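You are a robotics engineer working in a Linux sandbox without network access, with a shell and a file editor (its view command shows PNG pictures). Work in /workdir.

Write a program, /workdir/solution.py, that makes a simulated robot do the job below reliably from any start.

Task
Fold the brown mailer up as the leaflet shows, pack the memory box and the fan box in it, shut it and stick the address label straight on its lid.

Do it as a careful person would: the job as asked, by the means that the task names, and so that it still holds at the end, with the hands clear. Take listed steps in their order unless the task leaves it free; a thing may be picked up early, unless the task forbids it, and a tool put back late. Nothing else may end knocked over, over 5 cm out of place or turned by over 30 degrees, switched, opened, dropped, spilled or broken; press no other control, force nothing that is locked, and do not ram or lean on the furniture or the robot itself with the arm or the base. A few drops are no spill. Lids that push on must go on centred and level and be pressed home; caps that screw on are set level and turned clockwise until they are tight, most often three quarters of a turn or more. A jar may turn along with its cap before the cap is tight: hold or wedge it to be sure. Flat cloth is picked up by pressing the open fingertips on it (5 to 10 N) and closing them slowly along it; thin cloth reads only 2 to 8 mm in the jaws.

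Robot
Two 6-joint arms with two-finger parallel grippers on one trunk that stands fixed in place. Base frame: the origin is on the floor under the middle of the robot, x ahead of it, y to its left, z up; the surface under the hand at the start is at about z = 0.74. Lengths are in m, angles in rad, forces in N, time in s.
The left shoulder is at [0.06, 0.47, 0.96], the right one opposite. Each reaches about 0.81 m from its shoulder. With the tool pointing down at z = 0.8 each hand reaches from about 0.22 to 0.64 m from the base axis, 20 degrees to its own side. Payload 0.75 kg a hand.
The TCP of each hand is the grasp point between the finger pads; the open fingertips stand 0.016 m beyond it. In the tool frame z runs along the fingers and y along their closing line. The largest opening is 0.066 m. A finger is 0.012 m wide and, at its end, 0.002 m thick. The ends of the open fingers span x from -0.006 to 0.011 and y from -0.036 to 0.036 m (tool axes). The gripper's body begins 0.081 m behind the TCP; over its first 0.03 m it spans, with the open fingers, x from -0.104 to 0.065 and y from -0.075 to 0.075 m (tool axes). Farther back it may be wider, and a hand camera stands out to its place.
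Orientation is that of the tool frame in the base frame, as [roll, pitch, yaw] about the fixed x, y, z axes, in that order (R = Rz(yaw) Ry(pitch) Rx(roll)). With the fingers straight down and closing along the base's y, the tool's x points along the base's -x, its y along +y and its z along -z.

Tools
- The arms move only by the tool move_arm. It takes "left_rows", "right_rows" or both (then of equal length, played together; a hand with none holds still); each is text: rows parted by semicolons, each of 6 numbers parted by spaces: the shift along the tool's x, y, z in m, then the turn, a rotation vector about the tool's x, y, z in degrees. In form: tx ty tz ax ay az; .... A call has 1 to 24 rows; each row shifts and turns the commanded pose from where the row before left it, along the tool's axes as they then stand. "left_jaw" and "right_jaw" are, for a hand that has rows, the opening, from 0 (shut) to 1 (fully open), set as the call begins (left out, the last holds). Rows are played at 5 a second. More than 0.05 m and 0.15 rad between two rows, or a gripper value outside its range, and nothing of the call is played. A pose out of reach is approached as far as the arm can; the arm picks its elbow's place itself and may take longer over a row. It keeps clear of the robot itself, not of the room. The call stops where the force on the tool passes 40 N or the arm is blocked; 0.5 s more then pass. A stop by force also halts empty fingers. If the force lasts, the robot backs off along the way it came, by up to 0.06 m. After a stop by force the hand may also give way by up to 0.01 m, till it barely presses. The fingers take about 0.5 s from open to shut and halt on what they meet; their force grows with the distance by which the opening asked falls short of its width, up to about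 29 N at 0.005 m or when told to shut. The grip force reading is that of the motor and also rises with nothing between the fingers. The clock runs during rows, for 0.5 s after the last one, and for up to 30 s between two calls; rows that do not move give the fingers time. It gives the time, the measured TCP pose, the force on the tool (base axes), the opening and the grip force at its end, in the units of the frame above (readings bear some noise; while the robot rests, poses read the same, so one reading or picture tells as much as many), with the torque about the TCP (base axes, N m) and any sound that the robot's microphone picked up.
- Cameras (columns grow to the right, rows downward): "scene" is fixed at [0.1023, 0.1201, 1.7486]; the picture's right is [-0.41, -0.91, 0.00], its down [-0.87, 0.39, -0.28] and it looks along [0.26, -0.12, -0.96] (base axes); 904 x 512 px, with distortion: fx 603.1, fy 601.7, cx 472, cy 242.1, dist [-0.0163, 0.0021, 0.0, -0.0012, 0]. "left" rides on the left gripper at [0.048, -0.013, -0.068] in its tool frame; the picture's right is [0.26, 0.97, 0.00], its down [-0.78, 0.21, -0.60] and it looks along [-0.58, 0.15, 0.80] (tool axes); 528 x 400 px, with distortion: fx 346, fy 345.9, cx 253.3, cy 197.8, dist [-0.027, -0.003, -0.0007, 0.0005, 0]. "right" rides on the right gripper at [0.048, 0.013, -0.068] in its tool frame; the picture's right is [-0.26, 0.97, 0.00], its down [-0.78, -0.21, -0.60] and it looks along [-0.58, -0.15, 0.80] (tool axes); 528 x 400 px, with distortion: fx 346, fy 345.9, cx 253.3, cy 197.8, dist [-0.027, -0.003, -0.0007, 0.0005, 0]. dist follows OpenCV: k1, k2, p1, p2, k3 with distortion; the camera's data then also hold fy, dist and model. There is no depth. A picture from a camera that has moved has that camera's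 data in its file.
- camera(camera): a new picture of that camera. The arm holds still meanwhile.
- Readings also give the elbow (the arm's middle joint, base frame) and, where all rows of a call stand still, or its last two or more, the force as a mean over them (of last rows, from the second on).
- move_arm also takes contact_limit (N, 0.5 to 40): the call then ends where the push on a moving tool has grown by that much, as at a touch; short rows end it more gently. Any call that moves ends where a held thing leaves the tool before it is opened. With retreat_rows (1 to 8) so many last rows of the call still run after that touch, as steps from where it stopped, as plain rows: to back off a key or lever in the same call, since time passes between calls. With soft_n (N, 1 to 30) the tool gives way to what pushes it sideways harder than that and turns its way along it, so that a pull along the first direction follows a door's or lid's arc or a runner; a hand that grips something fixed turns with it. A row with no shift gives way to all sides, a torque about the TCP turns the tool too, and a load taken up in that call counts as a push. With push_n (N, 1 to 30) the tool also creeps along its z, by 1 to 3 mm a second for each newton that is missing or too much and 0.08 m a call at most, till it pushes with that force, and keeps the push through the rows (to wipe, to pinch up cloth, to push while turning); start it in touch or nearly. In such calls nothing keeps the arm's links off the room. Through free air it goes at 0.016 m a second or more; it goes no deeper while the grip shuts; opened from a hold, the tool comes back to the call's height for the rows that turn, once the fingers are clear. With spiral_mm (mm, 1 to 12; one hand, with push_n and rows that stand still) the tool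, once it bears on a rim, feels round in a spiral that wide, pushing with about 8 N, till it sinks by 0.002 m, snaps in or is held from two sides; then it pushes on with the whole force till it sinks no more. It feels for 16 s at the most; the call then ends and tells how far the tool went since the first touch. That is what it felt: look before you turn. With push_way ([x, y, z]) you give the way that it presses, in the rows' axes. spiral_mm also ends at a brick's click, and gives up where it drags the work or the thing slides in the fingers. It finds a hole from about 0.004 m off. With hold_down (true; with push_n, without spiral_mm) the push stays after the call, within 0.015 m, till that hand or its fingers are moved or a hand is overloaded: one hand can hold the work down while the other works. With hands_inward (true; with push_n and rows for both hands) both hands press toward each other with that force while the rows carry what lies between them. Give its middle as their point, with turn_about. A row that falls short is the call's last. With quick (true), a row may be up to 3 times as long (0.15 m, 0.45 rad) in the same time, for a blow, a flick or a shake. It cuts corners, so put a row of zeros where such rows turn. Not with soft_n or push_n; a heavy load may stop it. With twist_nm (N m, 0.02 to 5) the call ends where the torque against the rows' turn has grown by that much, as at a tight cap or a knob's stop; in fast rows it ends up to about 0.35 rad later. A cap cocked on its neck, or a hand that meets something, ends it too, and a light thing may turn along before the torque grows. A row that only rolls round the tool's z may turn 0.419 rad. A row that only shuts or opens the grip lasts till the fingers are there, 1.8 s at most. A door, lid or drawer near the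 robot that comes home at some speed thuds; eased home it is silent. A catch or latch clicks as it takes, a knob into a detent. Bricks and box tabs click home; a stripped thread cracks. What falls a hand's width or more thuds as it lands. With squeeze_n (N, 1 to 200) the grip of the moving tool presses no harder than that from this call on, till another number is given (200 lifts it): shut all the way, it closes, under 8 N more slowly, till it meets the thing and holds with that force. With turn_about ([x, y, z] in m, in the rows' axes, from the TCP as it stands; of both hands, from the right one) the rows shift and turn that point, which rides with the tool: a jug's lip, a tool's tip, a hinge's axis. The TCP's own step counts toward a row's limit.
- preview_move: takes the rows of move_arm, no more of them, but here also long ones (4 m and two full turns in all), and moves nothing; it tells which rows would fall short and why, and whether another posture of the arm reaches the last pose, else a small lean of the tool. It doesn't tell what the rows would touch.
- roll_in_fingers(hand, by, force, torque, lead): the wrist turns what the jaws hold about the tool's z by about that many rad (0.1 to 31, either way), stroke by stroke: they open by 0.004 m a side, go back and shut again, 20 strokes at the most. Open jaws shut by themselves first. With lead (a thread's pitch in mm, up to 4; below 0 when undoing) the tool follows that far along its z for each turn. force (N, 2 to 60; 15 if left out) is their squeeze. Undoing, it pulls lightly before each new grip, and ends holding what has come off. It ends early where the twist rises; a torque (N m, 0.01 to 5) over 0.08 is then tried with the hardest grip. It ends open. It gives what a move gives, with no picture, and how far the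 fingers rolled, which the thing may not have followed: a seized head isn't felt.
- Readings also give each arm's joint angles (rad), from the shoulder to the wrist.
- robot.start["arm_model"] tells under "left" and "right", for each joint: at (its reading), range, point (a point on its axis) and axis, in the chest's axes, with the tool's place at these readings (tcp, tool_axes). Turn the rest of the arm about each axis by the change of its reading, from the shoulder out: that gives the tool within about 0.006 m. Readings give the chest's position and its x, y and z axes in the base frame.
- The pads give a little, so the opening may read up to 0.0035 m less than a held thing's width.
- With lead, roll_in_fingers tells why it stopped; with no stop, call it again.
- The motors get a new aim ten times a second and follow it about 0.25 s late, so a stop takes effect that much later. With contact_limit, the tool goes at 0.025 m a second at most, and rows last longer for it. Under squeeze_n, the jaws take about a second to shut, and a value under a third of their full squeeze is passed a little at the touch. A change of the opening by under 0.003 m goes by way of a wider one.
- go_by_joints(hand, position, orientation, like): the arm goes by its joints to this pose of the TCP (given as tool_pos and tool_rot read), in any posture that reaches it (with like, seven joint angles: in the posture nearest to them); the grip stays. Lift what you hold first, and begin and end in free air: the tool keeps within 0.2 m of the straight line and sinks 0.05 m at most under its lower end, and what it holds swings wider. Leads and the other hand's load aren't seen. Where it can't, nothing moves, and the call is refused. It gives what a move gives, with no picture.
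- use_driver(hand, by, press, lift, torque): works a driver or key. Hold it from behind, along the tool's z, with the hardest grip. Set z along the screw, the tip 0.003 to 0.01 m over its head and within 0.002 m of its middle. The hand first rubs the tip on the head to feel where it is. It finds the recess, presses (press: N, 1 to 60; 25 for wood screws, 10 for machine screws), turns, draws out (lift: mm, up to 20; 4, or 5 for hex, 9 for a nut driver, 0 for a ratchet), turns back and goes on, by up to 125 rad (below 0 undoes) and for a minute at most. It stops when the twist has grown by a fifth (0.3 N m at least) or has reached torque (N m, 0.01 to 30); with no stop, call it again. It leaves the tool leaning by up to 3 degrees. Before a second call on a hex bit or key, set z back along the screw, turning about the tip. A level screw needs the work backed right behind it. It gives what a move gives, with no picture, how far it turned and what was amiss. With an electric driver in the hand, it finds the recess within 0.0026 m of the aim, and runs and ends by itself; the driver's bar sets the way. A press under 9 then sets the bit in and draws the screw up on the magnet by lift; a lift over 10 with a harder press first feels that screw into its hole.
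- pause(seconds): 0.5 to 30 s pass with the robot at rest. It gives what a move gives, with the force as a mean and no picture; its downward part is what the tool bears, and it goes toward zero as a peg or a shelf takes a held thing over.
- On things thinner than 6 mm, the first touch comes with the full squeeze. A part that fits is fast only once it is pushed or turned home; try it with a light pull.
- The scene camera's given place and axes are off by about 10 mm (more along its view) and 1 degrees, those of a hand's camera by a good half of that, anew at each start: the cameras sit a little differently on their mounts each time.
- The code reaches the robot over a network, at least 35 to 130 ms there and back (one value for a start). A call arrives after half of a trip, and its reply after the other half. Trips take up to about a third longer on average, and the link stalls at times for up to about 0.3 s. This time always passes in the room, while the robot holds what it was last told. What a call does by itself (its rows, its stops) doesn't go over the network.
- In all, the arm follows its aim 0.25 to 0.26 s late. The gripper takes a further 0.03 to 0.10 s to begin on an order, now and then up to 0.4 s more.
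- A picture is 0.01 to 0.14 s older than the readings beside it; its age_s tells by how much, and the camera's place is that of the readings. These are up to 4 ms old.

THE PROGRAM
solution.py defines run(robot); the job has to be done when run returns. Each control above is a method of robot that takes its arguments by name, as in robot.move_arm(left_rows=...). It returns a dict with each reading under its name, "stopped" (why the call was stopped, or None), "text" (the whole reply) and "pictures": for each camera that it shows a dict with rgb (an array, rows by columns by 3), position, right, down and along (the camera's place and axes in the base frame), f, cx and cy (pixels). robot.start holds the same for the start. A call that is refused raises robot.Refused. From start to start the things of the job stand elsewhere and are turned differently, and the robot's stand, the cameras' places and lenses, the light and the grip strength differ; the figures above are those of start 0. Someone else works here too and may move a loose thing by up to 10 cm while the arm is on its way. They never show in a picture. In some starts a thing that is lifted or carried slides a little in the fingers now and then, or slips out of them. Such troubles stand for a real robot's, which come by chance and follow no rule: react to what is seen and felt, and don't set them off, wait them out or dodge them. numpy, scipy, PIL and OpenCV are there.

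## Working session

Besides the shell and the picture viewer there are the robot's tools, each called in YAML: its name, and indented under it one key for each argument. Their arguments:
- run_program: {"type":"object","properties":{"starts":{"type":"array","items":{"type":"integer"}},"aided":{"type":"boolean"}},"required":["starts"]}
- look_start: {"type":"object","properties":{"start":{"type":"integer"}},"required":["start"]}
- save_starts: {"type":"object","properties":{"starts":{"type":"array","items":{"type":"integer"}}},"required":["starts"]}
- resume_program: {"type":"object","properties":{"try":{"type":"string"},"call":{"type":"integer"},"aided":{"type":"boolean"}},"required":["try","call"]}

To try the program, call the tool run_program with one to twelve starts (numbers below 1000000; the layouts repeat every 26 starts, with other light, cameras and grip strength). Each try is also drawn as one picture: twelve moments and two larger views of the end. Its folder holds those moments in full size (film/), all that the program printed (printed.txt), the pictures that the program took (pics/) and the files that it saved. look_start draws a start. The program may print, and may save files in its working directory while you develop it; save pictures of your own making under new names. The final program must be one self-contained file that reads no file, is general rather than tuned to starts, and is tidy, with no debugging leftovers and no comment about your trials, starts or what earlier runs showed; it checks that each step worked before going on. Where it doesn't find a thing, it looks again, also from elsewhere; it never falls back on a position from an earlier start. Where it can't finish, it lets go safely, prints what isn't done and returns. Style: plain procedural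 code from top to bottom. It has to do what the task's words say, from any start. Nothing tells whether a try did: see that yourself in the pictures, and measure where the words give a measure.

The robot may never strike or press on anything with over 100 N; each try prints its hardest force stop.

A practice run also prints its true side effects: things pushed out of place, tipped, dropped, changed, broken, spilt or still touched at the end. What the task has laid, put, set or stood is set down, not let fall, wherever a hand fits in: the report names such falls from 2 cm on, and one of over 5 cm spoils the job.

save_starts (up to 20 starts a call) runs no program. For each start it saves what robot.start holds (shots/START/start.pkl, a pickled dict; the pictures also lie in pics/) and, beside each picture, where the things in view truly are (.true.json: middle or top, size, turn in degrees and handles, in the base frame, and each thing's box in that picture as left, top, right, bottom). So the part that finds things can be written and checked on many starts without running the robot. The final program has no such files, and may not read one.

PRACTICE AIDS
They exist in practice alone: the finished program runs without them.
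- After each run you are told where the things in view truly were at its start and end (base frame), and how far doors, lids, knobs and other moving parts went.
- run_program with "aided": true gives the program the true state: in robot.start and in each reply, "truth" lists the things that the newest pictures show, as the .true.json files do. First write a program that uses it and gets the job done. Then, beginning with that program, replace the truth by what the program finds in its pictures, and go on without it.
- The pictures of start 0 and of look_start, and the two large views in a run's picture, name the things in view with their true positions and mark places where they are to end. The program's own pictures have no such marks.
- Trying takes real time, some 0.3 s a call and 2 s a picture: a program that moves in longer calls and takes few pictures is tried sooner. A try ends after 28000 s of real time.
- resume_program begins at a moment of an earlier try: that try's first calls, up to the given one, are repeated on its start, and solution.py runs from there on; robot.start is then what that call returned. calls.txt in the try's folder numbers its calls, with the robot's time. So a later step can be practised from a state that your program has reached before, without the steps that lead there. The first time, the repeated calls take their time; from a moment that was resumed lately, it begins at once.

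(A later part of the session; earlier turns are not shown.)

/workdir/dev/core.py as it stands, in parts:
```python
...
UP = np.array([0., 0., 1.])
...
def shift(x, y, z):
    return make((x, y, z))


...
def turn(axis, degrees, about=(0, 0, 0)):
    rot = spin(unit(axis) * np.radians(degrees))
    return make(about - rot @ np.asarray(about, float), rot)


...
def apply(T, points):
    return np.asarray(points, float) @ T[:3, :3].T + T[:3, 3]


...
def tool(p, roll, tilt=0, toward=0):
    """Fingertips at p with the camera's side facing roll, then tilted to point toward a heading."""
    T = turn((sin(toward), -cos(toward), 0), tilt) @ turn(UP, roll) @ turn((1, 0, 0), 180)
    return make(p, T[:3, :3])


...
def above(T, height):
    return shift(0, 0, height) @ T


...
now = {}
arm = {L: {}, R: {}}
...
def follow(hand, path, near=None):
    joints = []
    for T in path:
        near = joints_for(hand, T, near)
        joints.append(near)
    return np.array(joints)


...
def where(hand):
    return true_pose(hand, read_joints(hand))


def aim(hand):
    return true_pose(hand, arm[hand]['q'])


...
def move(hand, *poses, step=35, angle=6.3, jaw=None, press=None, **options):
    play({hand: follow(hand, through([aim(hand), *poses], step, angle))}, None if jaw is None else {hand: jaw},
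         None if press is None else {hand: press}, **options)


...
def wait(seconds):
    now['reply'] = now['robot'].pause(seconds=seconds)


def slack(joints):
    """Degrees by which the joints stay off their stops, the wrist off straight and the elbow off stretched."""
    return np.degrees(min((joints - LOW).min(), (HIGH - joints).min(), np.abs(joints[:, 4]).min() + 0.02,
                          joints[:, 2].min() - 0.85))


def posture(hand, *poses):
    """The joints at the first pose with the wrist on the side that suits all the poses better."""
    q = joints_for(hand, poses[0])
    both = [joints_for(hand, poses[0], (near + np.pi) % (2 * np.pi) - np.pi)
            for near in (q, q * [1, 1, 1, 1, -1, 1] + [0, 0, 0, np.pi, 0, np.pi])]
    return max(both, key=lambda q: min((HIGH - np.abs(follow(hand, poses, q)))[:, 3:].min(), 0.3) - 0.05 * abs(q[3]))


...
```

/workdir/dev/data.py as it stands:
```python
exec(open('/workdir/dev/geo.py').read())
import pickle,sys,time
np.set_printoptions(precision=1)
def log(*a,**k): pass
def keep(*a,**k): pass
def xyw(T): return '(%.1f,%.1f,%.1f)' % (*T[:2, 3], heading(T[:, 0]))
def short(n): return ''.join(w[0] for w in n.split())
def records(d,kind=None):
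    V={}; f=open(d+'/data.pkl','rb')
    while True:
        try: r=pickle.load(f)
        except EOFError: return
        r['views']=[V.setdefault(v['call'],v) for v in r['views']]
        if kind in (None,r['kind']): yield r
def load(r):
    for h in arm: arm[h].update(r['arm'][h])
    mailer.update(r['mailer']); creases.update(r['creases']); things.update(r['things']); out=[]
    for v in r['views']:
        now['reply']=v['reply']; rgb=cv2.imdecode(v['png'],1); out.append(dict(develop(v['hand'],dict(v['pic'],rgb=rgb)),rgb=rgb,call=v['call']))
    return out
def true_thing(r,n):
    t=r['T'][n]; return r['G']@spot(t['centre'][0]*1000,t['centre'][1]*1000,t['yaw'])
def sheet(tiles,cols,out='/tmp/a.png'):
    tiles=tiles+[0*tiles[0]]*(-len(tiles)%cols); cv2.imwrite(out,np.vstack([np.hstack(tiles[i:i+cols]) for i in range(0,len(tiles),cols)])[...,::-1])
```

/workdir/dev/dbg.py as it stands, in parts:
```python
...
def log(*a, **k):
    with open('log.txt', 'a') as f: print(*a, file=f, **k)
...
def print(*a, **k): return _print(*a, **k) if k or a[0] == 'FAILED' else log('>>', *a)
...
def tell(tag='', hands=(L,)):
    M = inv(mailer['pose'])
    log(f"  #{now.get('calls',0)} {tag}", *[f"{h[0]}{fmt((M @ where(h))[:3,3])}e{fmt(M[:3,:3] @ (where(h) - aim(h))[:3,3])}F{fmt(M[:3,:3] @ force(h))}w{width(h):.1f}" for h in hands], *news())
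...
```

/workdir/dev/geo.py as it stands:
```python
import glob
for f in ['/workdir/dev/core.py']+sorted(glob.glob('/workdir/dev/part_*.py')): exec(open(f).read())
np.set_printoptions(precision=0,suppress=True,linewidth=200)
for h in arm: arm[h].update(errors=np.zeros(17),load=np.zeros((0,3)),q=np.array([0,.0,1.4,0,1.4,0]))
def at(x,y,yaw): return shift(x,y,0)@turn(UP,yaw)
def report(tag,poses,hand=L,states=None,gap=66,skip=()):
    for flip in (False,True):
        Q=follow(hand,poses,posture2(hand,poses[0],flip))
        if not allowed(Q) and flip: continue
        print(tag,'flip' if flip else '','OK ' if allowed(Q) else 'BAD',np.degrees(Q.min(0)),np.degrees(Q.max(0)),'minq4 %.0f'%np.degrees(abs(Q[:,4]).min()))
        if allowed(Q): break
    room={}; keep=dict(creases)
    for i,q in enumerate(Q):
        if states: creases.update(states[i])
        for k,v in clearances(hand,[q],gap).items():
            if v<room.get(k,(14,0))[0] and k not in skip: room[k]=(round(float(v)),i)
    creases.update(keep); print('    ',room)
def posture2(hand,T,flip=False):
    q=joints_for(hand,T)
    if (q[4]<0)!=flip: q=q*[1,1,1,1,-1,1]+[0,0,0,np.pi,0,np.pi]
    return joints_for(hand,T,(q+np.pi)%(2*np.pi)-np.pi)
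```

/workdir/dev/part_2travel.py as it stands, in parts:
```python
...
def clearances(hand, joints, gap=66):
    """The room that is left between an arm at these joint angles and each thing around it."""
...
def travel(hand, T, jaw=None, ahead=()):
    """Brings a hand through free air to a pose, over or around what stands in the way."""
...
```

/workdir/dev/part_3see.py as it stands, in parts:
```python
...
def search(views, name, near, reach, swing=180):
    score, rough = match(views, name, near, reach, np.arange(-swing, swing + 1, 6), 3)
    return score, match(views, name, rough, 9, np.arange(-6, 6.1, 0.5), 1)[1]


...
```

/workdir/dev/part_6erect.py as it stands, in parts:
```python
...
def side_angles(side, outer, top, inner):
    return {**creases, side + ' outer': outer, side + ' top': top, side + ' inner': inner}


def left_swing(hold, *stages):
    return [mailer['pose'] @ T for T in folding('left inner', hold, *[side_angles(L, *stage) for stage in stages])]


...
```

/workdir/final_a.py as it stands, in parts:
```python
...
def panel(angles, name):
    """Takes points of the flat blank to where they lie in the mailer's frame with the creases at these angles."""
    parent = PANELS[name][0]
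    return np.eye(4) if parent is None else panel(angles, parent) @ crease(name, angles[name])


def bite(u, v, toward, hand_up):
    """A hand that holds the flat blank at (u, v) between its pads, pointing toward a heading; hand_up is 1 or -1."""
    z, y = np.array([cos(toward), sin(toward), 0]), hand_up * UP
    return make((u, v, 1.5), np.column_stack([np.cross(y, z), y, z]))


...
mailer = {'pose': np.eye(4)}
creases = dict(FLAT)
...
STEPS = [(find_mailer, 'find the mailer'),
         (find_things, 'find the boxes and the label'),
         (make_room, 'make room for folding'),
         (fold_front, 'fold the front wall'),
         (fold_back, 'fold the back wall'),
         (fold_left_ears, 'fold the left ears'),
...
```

```bash
cd /workdir && cat > dev/extra.py <<'E'
def fold_left_side():
    def against(*angles):
        tip = apply(panel(side_angles(L, *angles), 'left inner'), (-186, -33, 0))
        return mailer['pose'] @ tool(tip, 180, 73, 0) @ shift(-5.2, 0, 0)
    def t(tag): now['told'].update({'left outer': 0, 'left top': 0, 'left inner': -99}); tell(tag + ' %.1f' % np.degrees(np.arccos(-where(L)[2, 2])), [L])
    outer, top, inner = (creases['left ' + name] for name in ('outer', 'top', 'inner'))
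    path = [against(angle, top, inner) for angle in np.linspace(outer - 10, 90, 10)]
    travel(L, above(path[0], 60), 0, path)
    move(L, *path, step=12)
    inward = mailer['pose'][:3, 0]
    t('upright')
    move(L, *[against(*angles) for angles in np.linspace((90, top, inner), (90, 55, 45), 8)], press=2.5 * inward)
    t('top')
    for f in (6, 12, 18, 24):
        move(L, against(90, 100, 0), aim(L) if 0 else against(90, 100, 0), step=1.5, press=3.5 * inward - f * UP)
        t('narrow %d' % f)
        wait(2)
        t('narrow')
    wait(3)
    move(L, against(90, 60, 30), step=2, press=0 * UP)
    move(L, *path[::-1], above(path[0], 40))
    t('rest')
STEPS[6] = (fold_left_side, '')
E
dev/b fold_left_side 078_start213:at314
```

```text
07:18:38runs/078_start213/state_at314.pkl clock 660.5 ['313', '660.5', 's']
```

resume_program:
  try: "078_start213"
  call: 314
  aided: true

```text
start 213: the program ran to its end; ended at 684 s after 11 calls; force stops 1, the hardest at 45 N; side effects: mailer right inner is still touched; mailer left roll is still touched; mailer left inner is still touched; picture: runs/081_start213/film.png
truly, at the start (base frame, m): brown mailer middle [0.384, 0.199, 0.741], turned -90.0 degrees; memory box middle [0.37, -0.095, 0.748], turned 172.0 degrees; brown mailer inside top [0.388, 0.199, 0.743], turned -90.0 degrees; fan box middle [0.366, -0.207, 0.751], turned -177.0 degrees; address label middle [0.323, -0.324, 0.815], turned -87.0 degrees; mailer leaflet middle [0.572, -0.164, 0.873], turned -92.0 degrees; label feeder middle [0.349, -0.323, 0.777], turned -87.0 degrees; brown mailer right inner wall middle [0.384, -0.003, 0.741], turned to 0.0 degrees (shut 90.0, open 0.0); brown mailer right front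 ear middle [0.295, 0.084, 0.741], turned to -0.0 degrees (shut 90.0, open 0.0); brown mailer right wall top middle [0.384, 0.034, 0.741], turned to 0.0 degrees (shut 90.0, open 0.0); brown mailer front wall middle [0.294, 0.199, 0.741], turned to 0.0 degrees (shut 90.0, open 0.0); brown mailer right outer wall middle [0.384, 0.071, 0.741], turned to -0.0 degrees (shut 90.0, open 0.0); brown mailer right back ear middle [0.473, 0.084, 0.741], turned to 0.0 degrees (shut 90.0, open 0.0); brown mailer left front ear middle [0.295, 0.314, 0.741], turned to -0.0 degrees (shut 90.0, open 0.0); brown mailer back wall middle [0.475, 0.199, 0.741], turned to -0.0 degrees (shut 90.0, open 0.0); brown mailer left outer wall middle [0.384, 0.326, 0.741], turned to -0.0 degrees (shut 90.0, open 0.0)
truly, at the end (base frame, m): brown mailer middle [0.411, 0.258, 0.741], turned -120.0 degrees; memory box middle [0.37, -0.095, 0.748], turned 172.0 degrees; brown mailer inside top [0.415, 0.256, 0.743], turned -120.0 degrees; fan box middle [0.366, -0.207, 0.751], turned -177.0 degrees; address label middle [0.323, -0.324, 0.815], turned -87.0 degrees; brown mailer right inner wall middle [0.309, 0.084, 0.741], turned to 0.1 degrees (shut 90.0, open 0.0); brown mailer left wall top middle [0.457, 0.335, 0.81], turned to 77.4 degrees (shut 90.0, open 0.0); brown mailer left inner wall middle [0.438, 0.304, 0.804], turned to 24.8 degrees (shut 90.0, open 0.0); brown mailer left front ear middle [0.427, 0.353, 0.777], turned to 89.6 degrees (shut 90.0, open 0.0); brown mailer right wall top middle [0.327, 0.116, 0.742], turned to -0.1 degrees (shut 90.0, open 0.0); brown mailer left outer wall middle [0.458, 0.338, 0.776], turned to 90.0 degrees (shut 90.0, open 0.0); brown mailer left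 back ear middle [0.487, 0.317, 0.777], turned to 89.6 degrees (shut 90.0, open 0.0); brown mailer right outer wall middle [0.346, 0.148, 0.742], turned to 0.0 degrees (shut 90.0, open 0.0); brown mailer front wall middle [0.359, 0.288, 0.775], turned to 83.9 degrees (shut 90.0, open 0.0); brown mailer right front ear middle [0.298, 0.191, 0.774], turned to -7.8 degrees (shut 90.0, open 0.0); brown mailer right back ear middle [0.405, 0.128, 0.774], turned to -1.1 degrees (shut 90.0, open 0.0)
truly, parts that move: brown mailer right inner wall turns from 90 (shut) to 0 (open) degrees: 0 at the start, 0 to 0.6 on the way, 0.1 at the end; brown mailer right front ear turns from 90 (shut) to 0 (open) degrees: -0 at the start, -7.8 to -0 on the way, -7.8 at the end; brown mailer right wall top turns from 90 (shut) to 0 (open) degrees: 0 at the start, -0.4 to 0 on the way, -0.1 at the end; brown mailer front wall turns from 90 (shut) to 0 (open) degrees: 0 at the start, 0 to 83.9 on the way, 83.9 at the end; brown mailer right outer wall turns from 90 (shut) to 0 (open) degrees: -0 at the start, -0.3 to -0 on the way, 0 at the end; brown mailer right back ear turns from 90 (shut) to 0 (open) degrees: 0 at the start, -1.1 to 0 on the way, -1.1 at the end; brown mailer left front ear turns from 90 (shut) to 0 (open) degrees: -0 at the start, -0 to 89.7 on the way, 89.6 at the end; brown mailer back wall turns from 90 (shut) to 0 (open) degrees: -0 at the start, -0 to 80.9 on the way, 80.9 at the end
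FAILED fold_left_side
```

```bash
cd /workdir; cat runs/081*/log.txt | cut -c1-140 | head -50
```

```text
  #316 upright 72.7 l(-76,-33,93)e(-1,-0,-0)F(-6,7,-4)w0.0 b=81 lfe=89 lo=86 lt=34 li=24
  #317 top 73.7 l(-59,-32,77)e(9,1,1)F(3,-5,6)w0.0 lo=90 lt=55 li=42
  #318 narrow 6 73.3 l(-59,-33,76)e(8,0,4)F(-5,0,21)w0.0 lo=90 lt=64 li=36
  #319 narrow 72.9 l(-59,-33,75)e(9,0,4)F(-2,1,17)w0.0 lbe=90 lo=90 lt=66 li=36
  #320 narrow 12 72.6 l(-58,-33,75)e(9,0,3)F(1,-1,27)w0.0 lo=90 lt=68 li=36
  #321 narrow 72.2 l(-58,-32,74)e(9,1,2)F(0,-0,26)w0.0 lo=90 lt=73 li=32
  #322 narrow 18 71.4 l(-58,-33,73)e(9,-0,1)F(0,4,34)w0.0 lo=90 lt=78 li=29
  #323 narrow 70.9 l(-58,-33,71)e(10,-0,-0)F(2,1,32)w0.0 f=84 lo=90 lt=88 li=25
  !! 324 {'stopped': 'stopped in row 2 (left hand): the force on the tool passed its limit at 45 N (the readings are from after the '}
         ~~~~^^
  File "solution.py", line 2439, in fold_left_side
    move(L, against(90, 100, 0), aim(L) if 0 else against(90, 100, 0), step=1.5, press=3.5 * inward - f * UP)
    ~~~~^^^^^^^^^^^^^^^^^^^^^^^^^^^^^^^^^^^^^^^^^^^^^^^^^^^^^^^^^^^^^^^^^^^^^^^^^^^^^^^^^^^^^^^^^^^^^^^^^^^^^
  File "solution.py", line 338, in move
    play({hand: follow(hand, through([aim(hand), *poses], step, angle))}, None if jaw is None else {hand: jaw},
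    ~~~~^^^^^^^^^^^^^^^^^^^^^^^^^^^^^^^^^^^^^^^^^^^^^^^^^^^^^^^^^^^^^^^^^^^^^^^^^^^^^^^^^^^^^^^^^^^^^^^^^^^^^^^
         None if press is None else {hand: press}, **options)
         ^^^^^^^^^^^^^^^^^^^^^^^^^^^^^^^^^^^^^^^^^^^^^^^^^^^^
  File "solution.py", line 2395, in play
    return _play(joints, *a, **k)
  File "solution.py", line 333, in play
    send({hand: commands_for(hand, path, (presses or {}).get(hand, arm[hand]['press']))
    ~~~~^^^^^^^^^^^^^^^^^^^^^^^^^^^^^^^^^^^^^^^^^^^^^^^^^^^^^^^^^^^^^^^^^^^^^^^^^^^^^^^
          for hand, path in joints.items()}, jaws or {}, options)
          ^^^^^^^^^^^^^^^^^^^^^^^^^^^^^^^^^^^^^^^^^^^^^^^^^^^^^^^
  File "solution.py", line 321, in send
    raise Failed(trouble)
<run_path>.Failed: stopped in row 2 (left hand): the force on the tool passed its limit at 45 N (the readings are from after the stop); the 
```

```bash
cd /workdir && cat > /tmp/f.py <<'E'
import re,glob,sys
for f in sorted(glob.glob('runs/07[68]_start*/log.txt')):
    out=[]
    for l in open(f):
        if 'MARK fold_left_side' in l: break
        if l.startswith('MARK fold'): out.append('|')
        m=re.search(r' f=(-?\d+)(?:/(\d+))?',l)
        if m:
            w=l.split()[1]
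            if w=='look' and not m[2]: continue
            v=int(m[2] or m[1])
            if v>70: out.append('%s%d'%(w[:3],v))
    print(f[14:17],*out)
E
python3 /tmp/f.py
```

```text
158 cau71 cre142 loo86 | gro86 loo80 loo80 | lef80 loo80 loo86 hel86 lef80 loo80 | cau87 cur83 for87
168 cre142 loo85 | gro85 loo82 | lef82 hel86 lef79 loo79 | cau86 cur82 for85
179 cre142 loo86 | gro86 | lef79 loo79 | cau87 cur83
181 cre141 loo85 | gro85 loo85 | lef80 loo80 | cau86 swu83 loo83
183 cre141 loo85 | gro85 loo81 | lef81 loo86 hel86 lef80 loo80 | cau86 cur83
185 cre141 loo86 | gro86 | lef80 loo80 | cau87 cur82 for86
186 cre142 loo86 | gro86 loo81 | lef81 hel86 lef80 | cau86 loo83 dee83
187 cau72 cre142 loo86 | gro86 | lef80 loo80 | cau87 cur83
188 cre141 loo86 | gro86 | loo86 lef79 loo79 | cau86 cur83
189 cre141 loo85 | gro85 | lef79 | cau86 nar83
190 cre141 loo86 | gro86 loo81 | lef81 loo86 hel86 lef80 loo79 | cau86 loo84 clo82 for86
195 cre141 loo84 | gro84 | lef81 loo86 hel86 lef80 loo80 | cau86 loo83 dee83
197 cre141 loo86 | gro86 loo77 | lef77 loo86 hel86 lef80 loo80 | cau86
202 cre141 loo85 | gro85 loo82 | lef82 loo86 hel86 lef79 loo79 | cau86 swu83 loo83
209 cre141 loo86 | gro86 | lef80 loo80 | cau86 cur83
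210
213 cau72 cre141 loo86 | gro86 | lef80 loo79 | cau86 cur83
218 cre142 loo86 | gro86 loo86 | lef80 loo80 | cau87 cur82
219 cre141 loo85 | gro85 | lef80 loo80 | cau86 swu83 loo83
220 cre142 loo85 | gro85 loo78 | lef78 loo86 hel86 lef79 loo79 | cau86 loo83 dee83
221 cre141 loo86 | gro86 | lef80 loo79 | cau86
223 cre142 loo86 | gro86 loo75 | lef75 loo86 hel86 lef80 loo80 | cau86 cur82
228 cre141 loo85 | gro85 | lef80 loo80 | cau86 loo83 cur82
231 cre142 loo86 | gro86 loo82 | lef82 loo86 hel86 lef81 loo81 | cau87 swu83 loo83
```

```bash
cd /workdir && for r in 078_start213 078_start202 078_start218 078_start228; do echo == $r; sed -n '/MARK fold_right_ears/,/MARK fold_right_side/p' runs/$r/log.txt | grep -E ' (upright|top|forked|pinched|drawn) ' | cut -c1-130 | head -5; done
```

```text
== 078_start213
  #448 upright l(102,1,103)e(-2,1,-1)F(3,-6,1)w42.9 rfe=91 ro=90 rt=16 ri=12
  #449 top l(83,-0,66)e(2,-0,1)F(-0,-0,6)w43.5 rbe=91 rt=91
  #451 forked l(76,1,21)e(-1,1,-0)F(-1,-1,4)w38.1 ri=58
  #453 pinched l(89,1,21)e(-1,1,-2)F(-2,-8,-4)w8.1 M(-2,2,-0)t0 rt=69 ri=111
  #455 drawn l(89,1,11)e(-2,1,-2)F(-2,-0,16)w8.7 M(-2,2,-0)t0 rt=81 ri=99
== 078_start202
  #419 upright l(100,-3,103)e(-4,-3,-1)F(5,-7,0)w43.3 ro=90 rt=15 ri=12
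  #420 top l(81,-3,66)e(0,-3,0)F(-0,-1,5)w43.9 rbe=90 rt=93
  #422 forked l(73,-2,21)e(-4,-2,-0)F(-0,-1,3)w38.1 ri=56
  #424 pinched l(86,-2,21)e(-4,-2,-2)F(-3,0,-3)w8.2 M(-4,2,0)t0 rt=68 ri=112
  #426 drawn l(86,-2,11)e(-5,-2,-2)F(-2,-1,17)w8.8 M(-4,2,0)t0 rt=81 ri=100
== 078_start218
  #455 upright l(102,-3,106)e(-3,-3,2)F(5,-7,-0)w43.9 M(-1,1,-0)t2 ro=90 rt=14 ri=11
  #456 top l(82,-3,67)e(1,-3,2)F(0,-1,6)w44.0 li=88 rbe=90 rt=92
  #458 forked l(75,-2,22)e(-2,-2,1)F(-1,-2,3)w38.2 lt=92 ri=58
  #460 pinched l(87,-2,22)e(-3,-2,-1)F(-2,0,-3)w8.2 M(-3,1,-0)t0 rt=68 ri=112
  #462 drawn l(87,-2,14)e(-4,-2,1)F(-3,-1,18)w9.3 M(-3,1,-0)t0 rt=80 ri=100
== 078_start228
  #443 upright l(101,-1,105)e(-3,-1,2)F(5,-4,-1)w43.4 M(-0,1,-1)t2 rfe=90 rbe=90 ro=90 rt=14 ri=10
  #444 top l(83,-1,67)e(1,-1,2)F(-0,-1,6)w43.9 rt=91
  #446 forked l(75,-1,22)e(-2,-1,1)F(-1,-1,4)w38.0 M(-3,1,-1)t0 ri=59
  #448 pinched l(86,0,22)e(-4,0,-1)F(-4,0,-3)w8.0 M(-4,1,-1)t0 rt=69 ri=111
  #450 drawn l(86,0,16)e(-5,0,3)F(-2,2,21)w9.8 M(-4,2,-1)t0 rt=81 ri=100
```

```bash
cd /workdir; cat > /tmp/h.py <<'E'
import sys,glob; sys.path.insert(0,'/workdir/dev')
from data import *
hold = bite(-161, -38, 0, -1) @ turn((0, 1, 0), -17)
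for d in sorted(glob.glob('/workdir/runs/07[68]_*/state_fold_left_ears.pkl'))[::6]:
    a,n,*rest=pickle.load(open(d,'rb'))
    for h in arm: arm[h].update(a[h])
    for x,e in zip((mailer,creases,things,obstacles),rest): x.clear(); x.update(e)
    for st in ((71,62,0),(45,88,0),(45,100,0),(50,105,0)):
        creases.update(side_angles(L,*st),back=90)
        P=left_swing(hold,(74,10,0),st)
        q=follow(L,P,posture(L,*P))
        print(d[23:26],st,'%.0f'%slack(q),np.degrees(q[0,2:]).round(),np.degrees(q[-1,2:]).round(),{short(k):round(v) for k,v in clearances(L,q[-1:],3).items() if v<25 and k[5:] not in ('top','inner','outer')})
E
python3 /tmp/h.py
```

```text
158 (71, 62, 0) 25 [124.  24.  33. -42.] [130. -78.  46.  65.] {'f': 9, 'l': 13, 't': 13, 'lfe': 7}
158 (45, 88, 0) 24 [124.  24.  33. -42.] [131. -86.  44.  69.] {'f': 4, 'l': 13, 't': 13, 'lfe': 9, 'lw': 20}
158 (45, 100, 0) 25 [124.  24.  33. -42.] [129. -90.  56.  76.] {'f': 0, 'l': 13, 't': 21, 'lfe': 2}
158 (50, 105, 0) 25 [124.  24.  33. -42.] [127. -91.  67.  79.] {'t': 24, 'f': 1, 'b': 23, 'l': 13, 'lfe': 2}
186 (71, 62, 0) 20 [125.  23.  28. -45.] [132. -80.  42.  65.] {'f': 9, 'l': 13, 't': 13, 'lfe': 6}
186 (45, 88, 0) 19 [125.  23.  28. -45.] [132. -88.  39.  69.] {'f': 3, 'l': 13, 't': 13, 'lfe': 9, 'lw': 20}
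186 (45, 100, 0) 19 [125.  23.  28. -45.] [131. -92.  52.  76.] {'f': 1, 'l': 13, 't': 21, 'lfe': 2}
186 (50, 105, 0) 20 [125.  23.  28. -45.] [129. -92.  63.  78.] {'t': 24, 'f': 1, 'b': 23, 'l': 13, 'lfe': 2}
197 (71, 62, 0) 21 [126.  30.  29. -46.] [133. -75.  42.  64.] {'f': 9, 'l': 13, 't': 13, 'lfe': 7}
197 (45, 88, 0) 20 [126.  30.  29. -46.] [133. -82.  40.  69.] {'f': 3, 'l': 13, 't': 13, 'lfe': 9, 'lw': 20}
197 (45, 100, 0) 20 [126.  30.  29. -46.] [132. -87.  53.  76.] {'f': 1, 'l': 13, 't': 21, 'lfe': 2}
197 (50, 105, 0) 20 [126.  30.  29. -46.] [130. -87.  64.  78.] {'t': 24, 'f': 1, 'b': 23, 'l': 13, 'lfe': 2}
220 (71, 62, 0) 23 [125.  26.  31. -47.] [132. -78.  45.  63.] {'f': 9, 'l': 13, 't': 13, 'lfe': 6}
220 (45, 88, 0) 22 [125.  26.  31. -47.] [132. -85.  42.  67.] {'f': 4, 'l': 13, 't': 13, 'lfe': 9, 'lw': 20}
220 (45, 100, 0) 22 [125.  26.  31. -47.] [131. -89.  55.  74.] {'f': 1, 'l': 13, 't': 21, 'lfe': 0}
220 (50, 105, 0) 22 [125.  26.  31. -47.] [129. -89.  66.  77.] {'t': 24, 'f': 1, 'b': 23, 'l': 13, 'lfe': 1}
```

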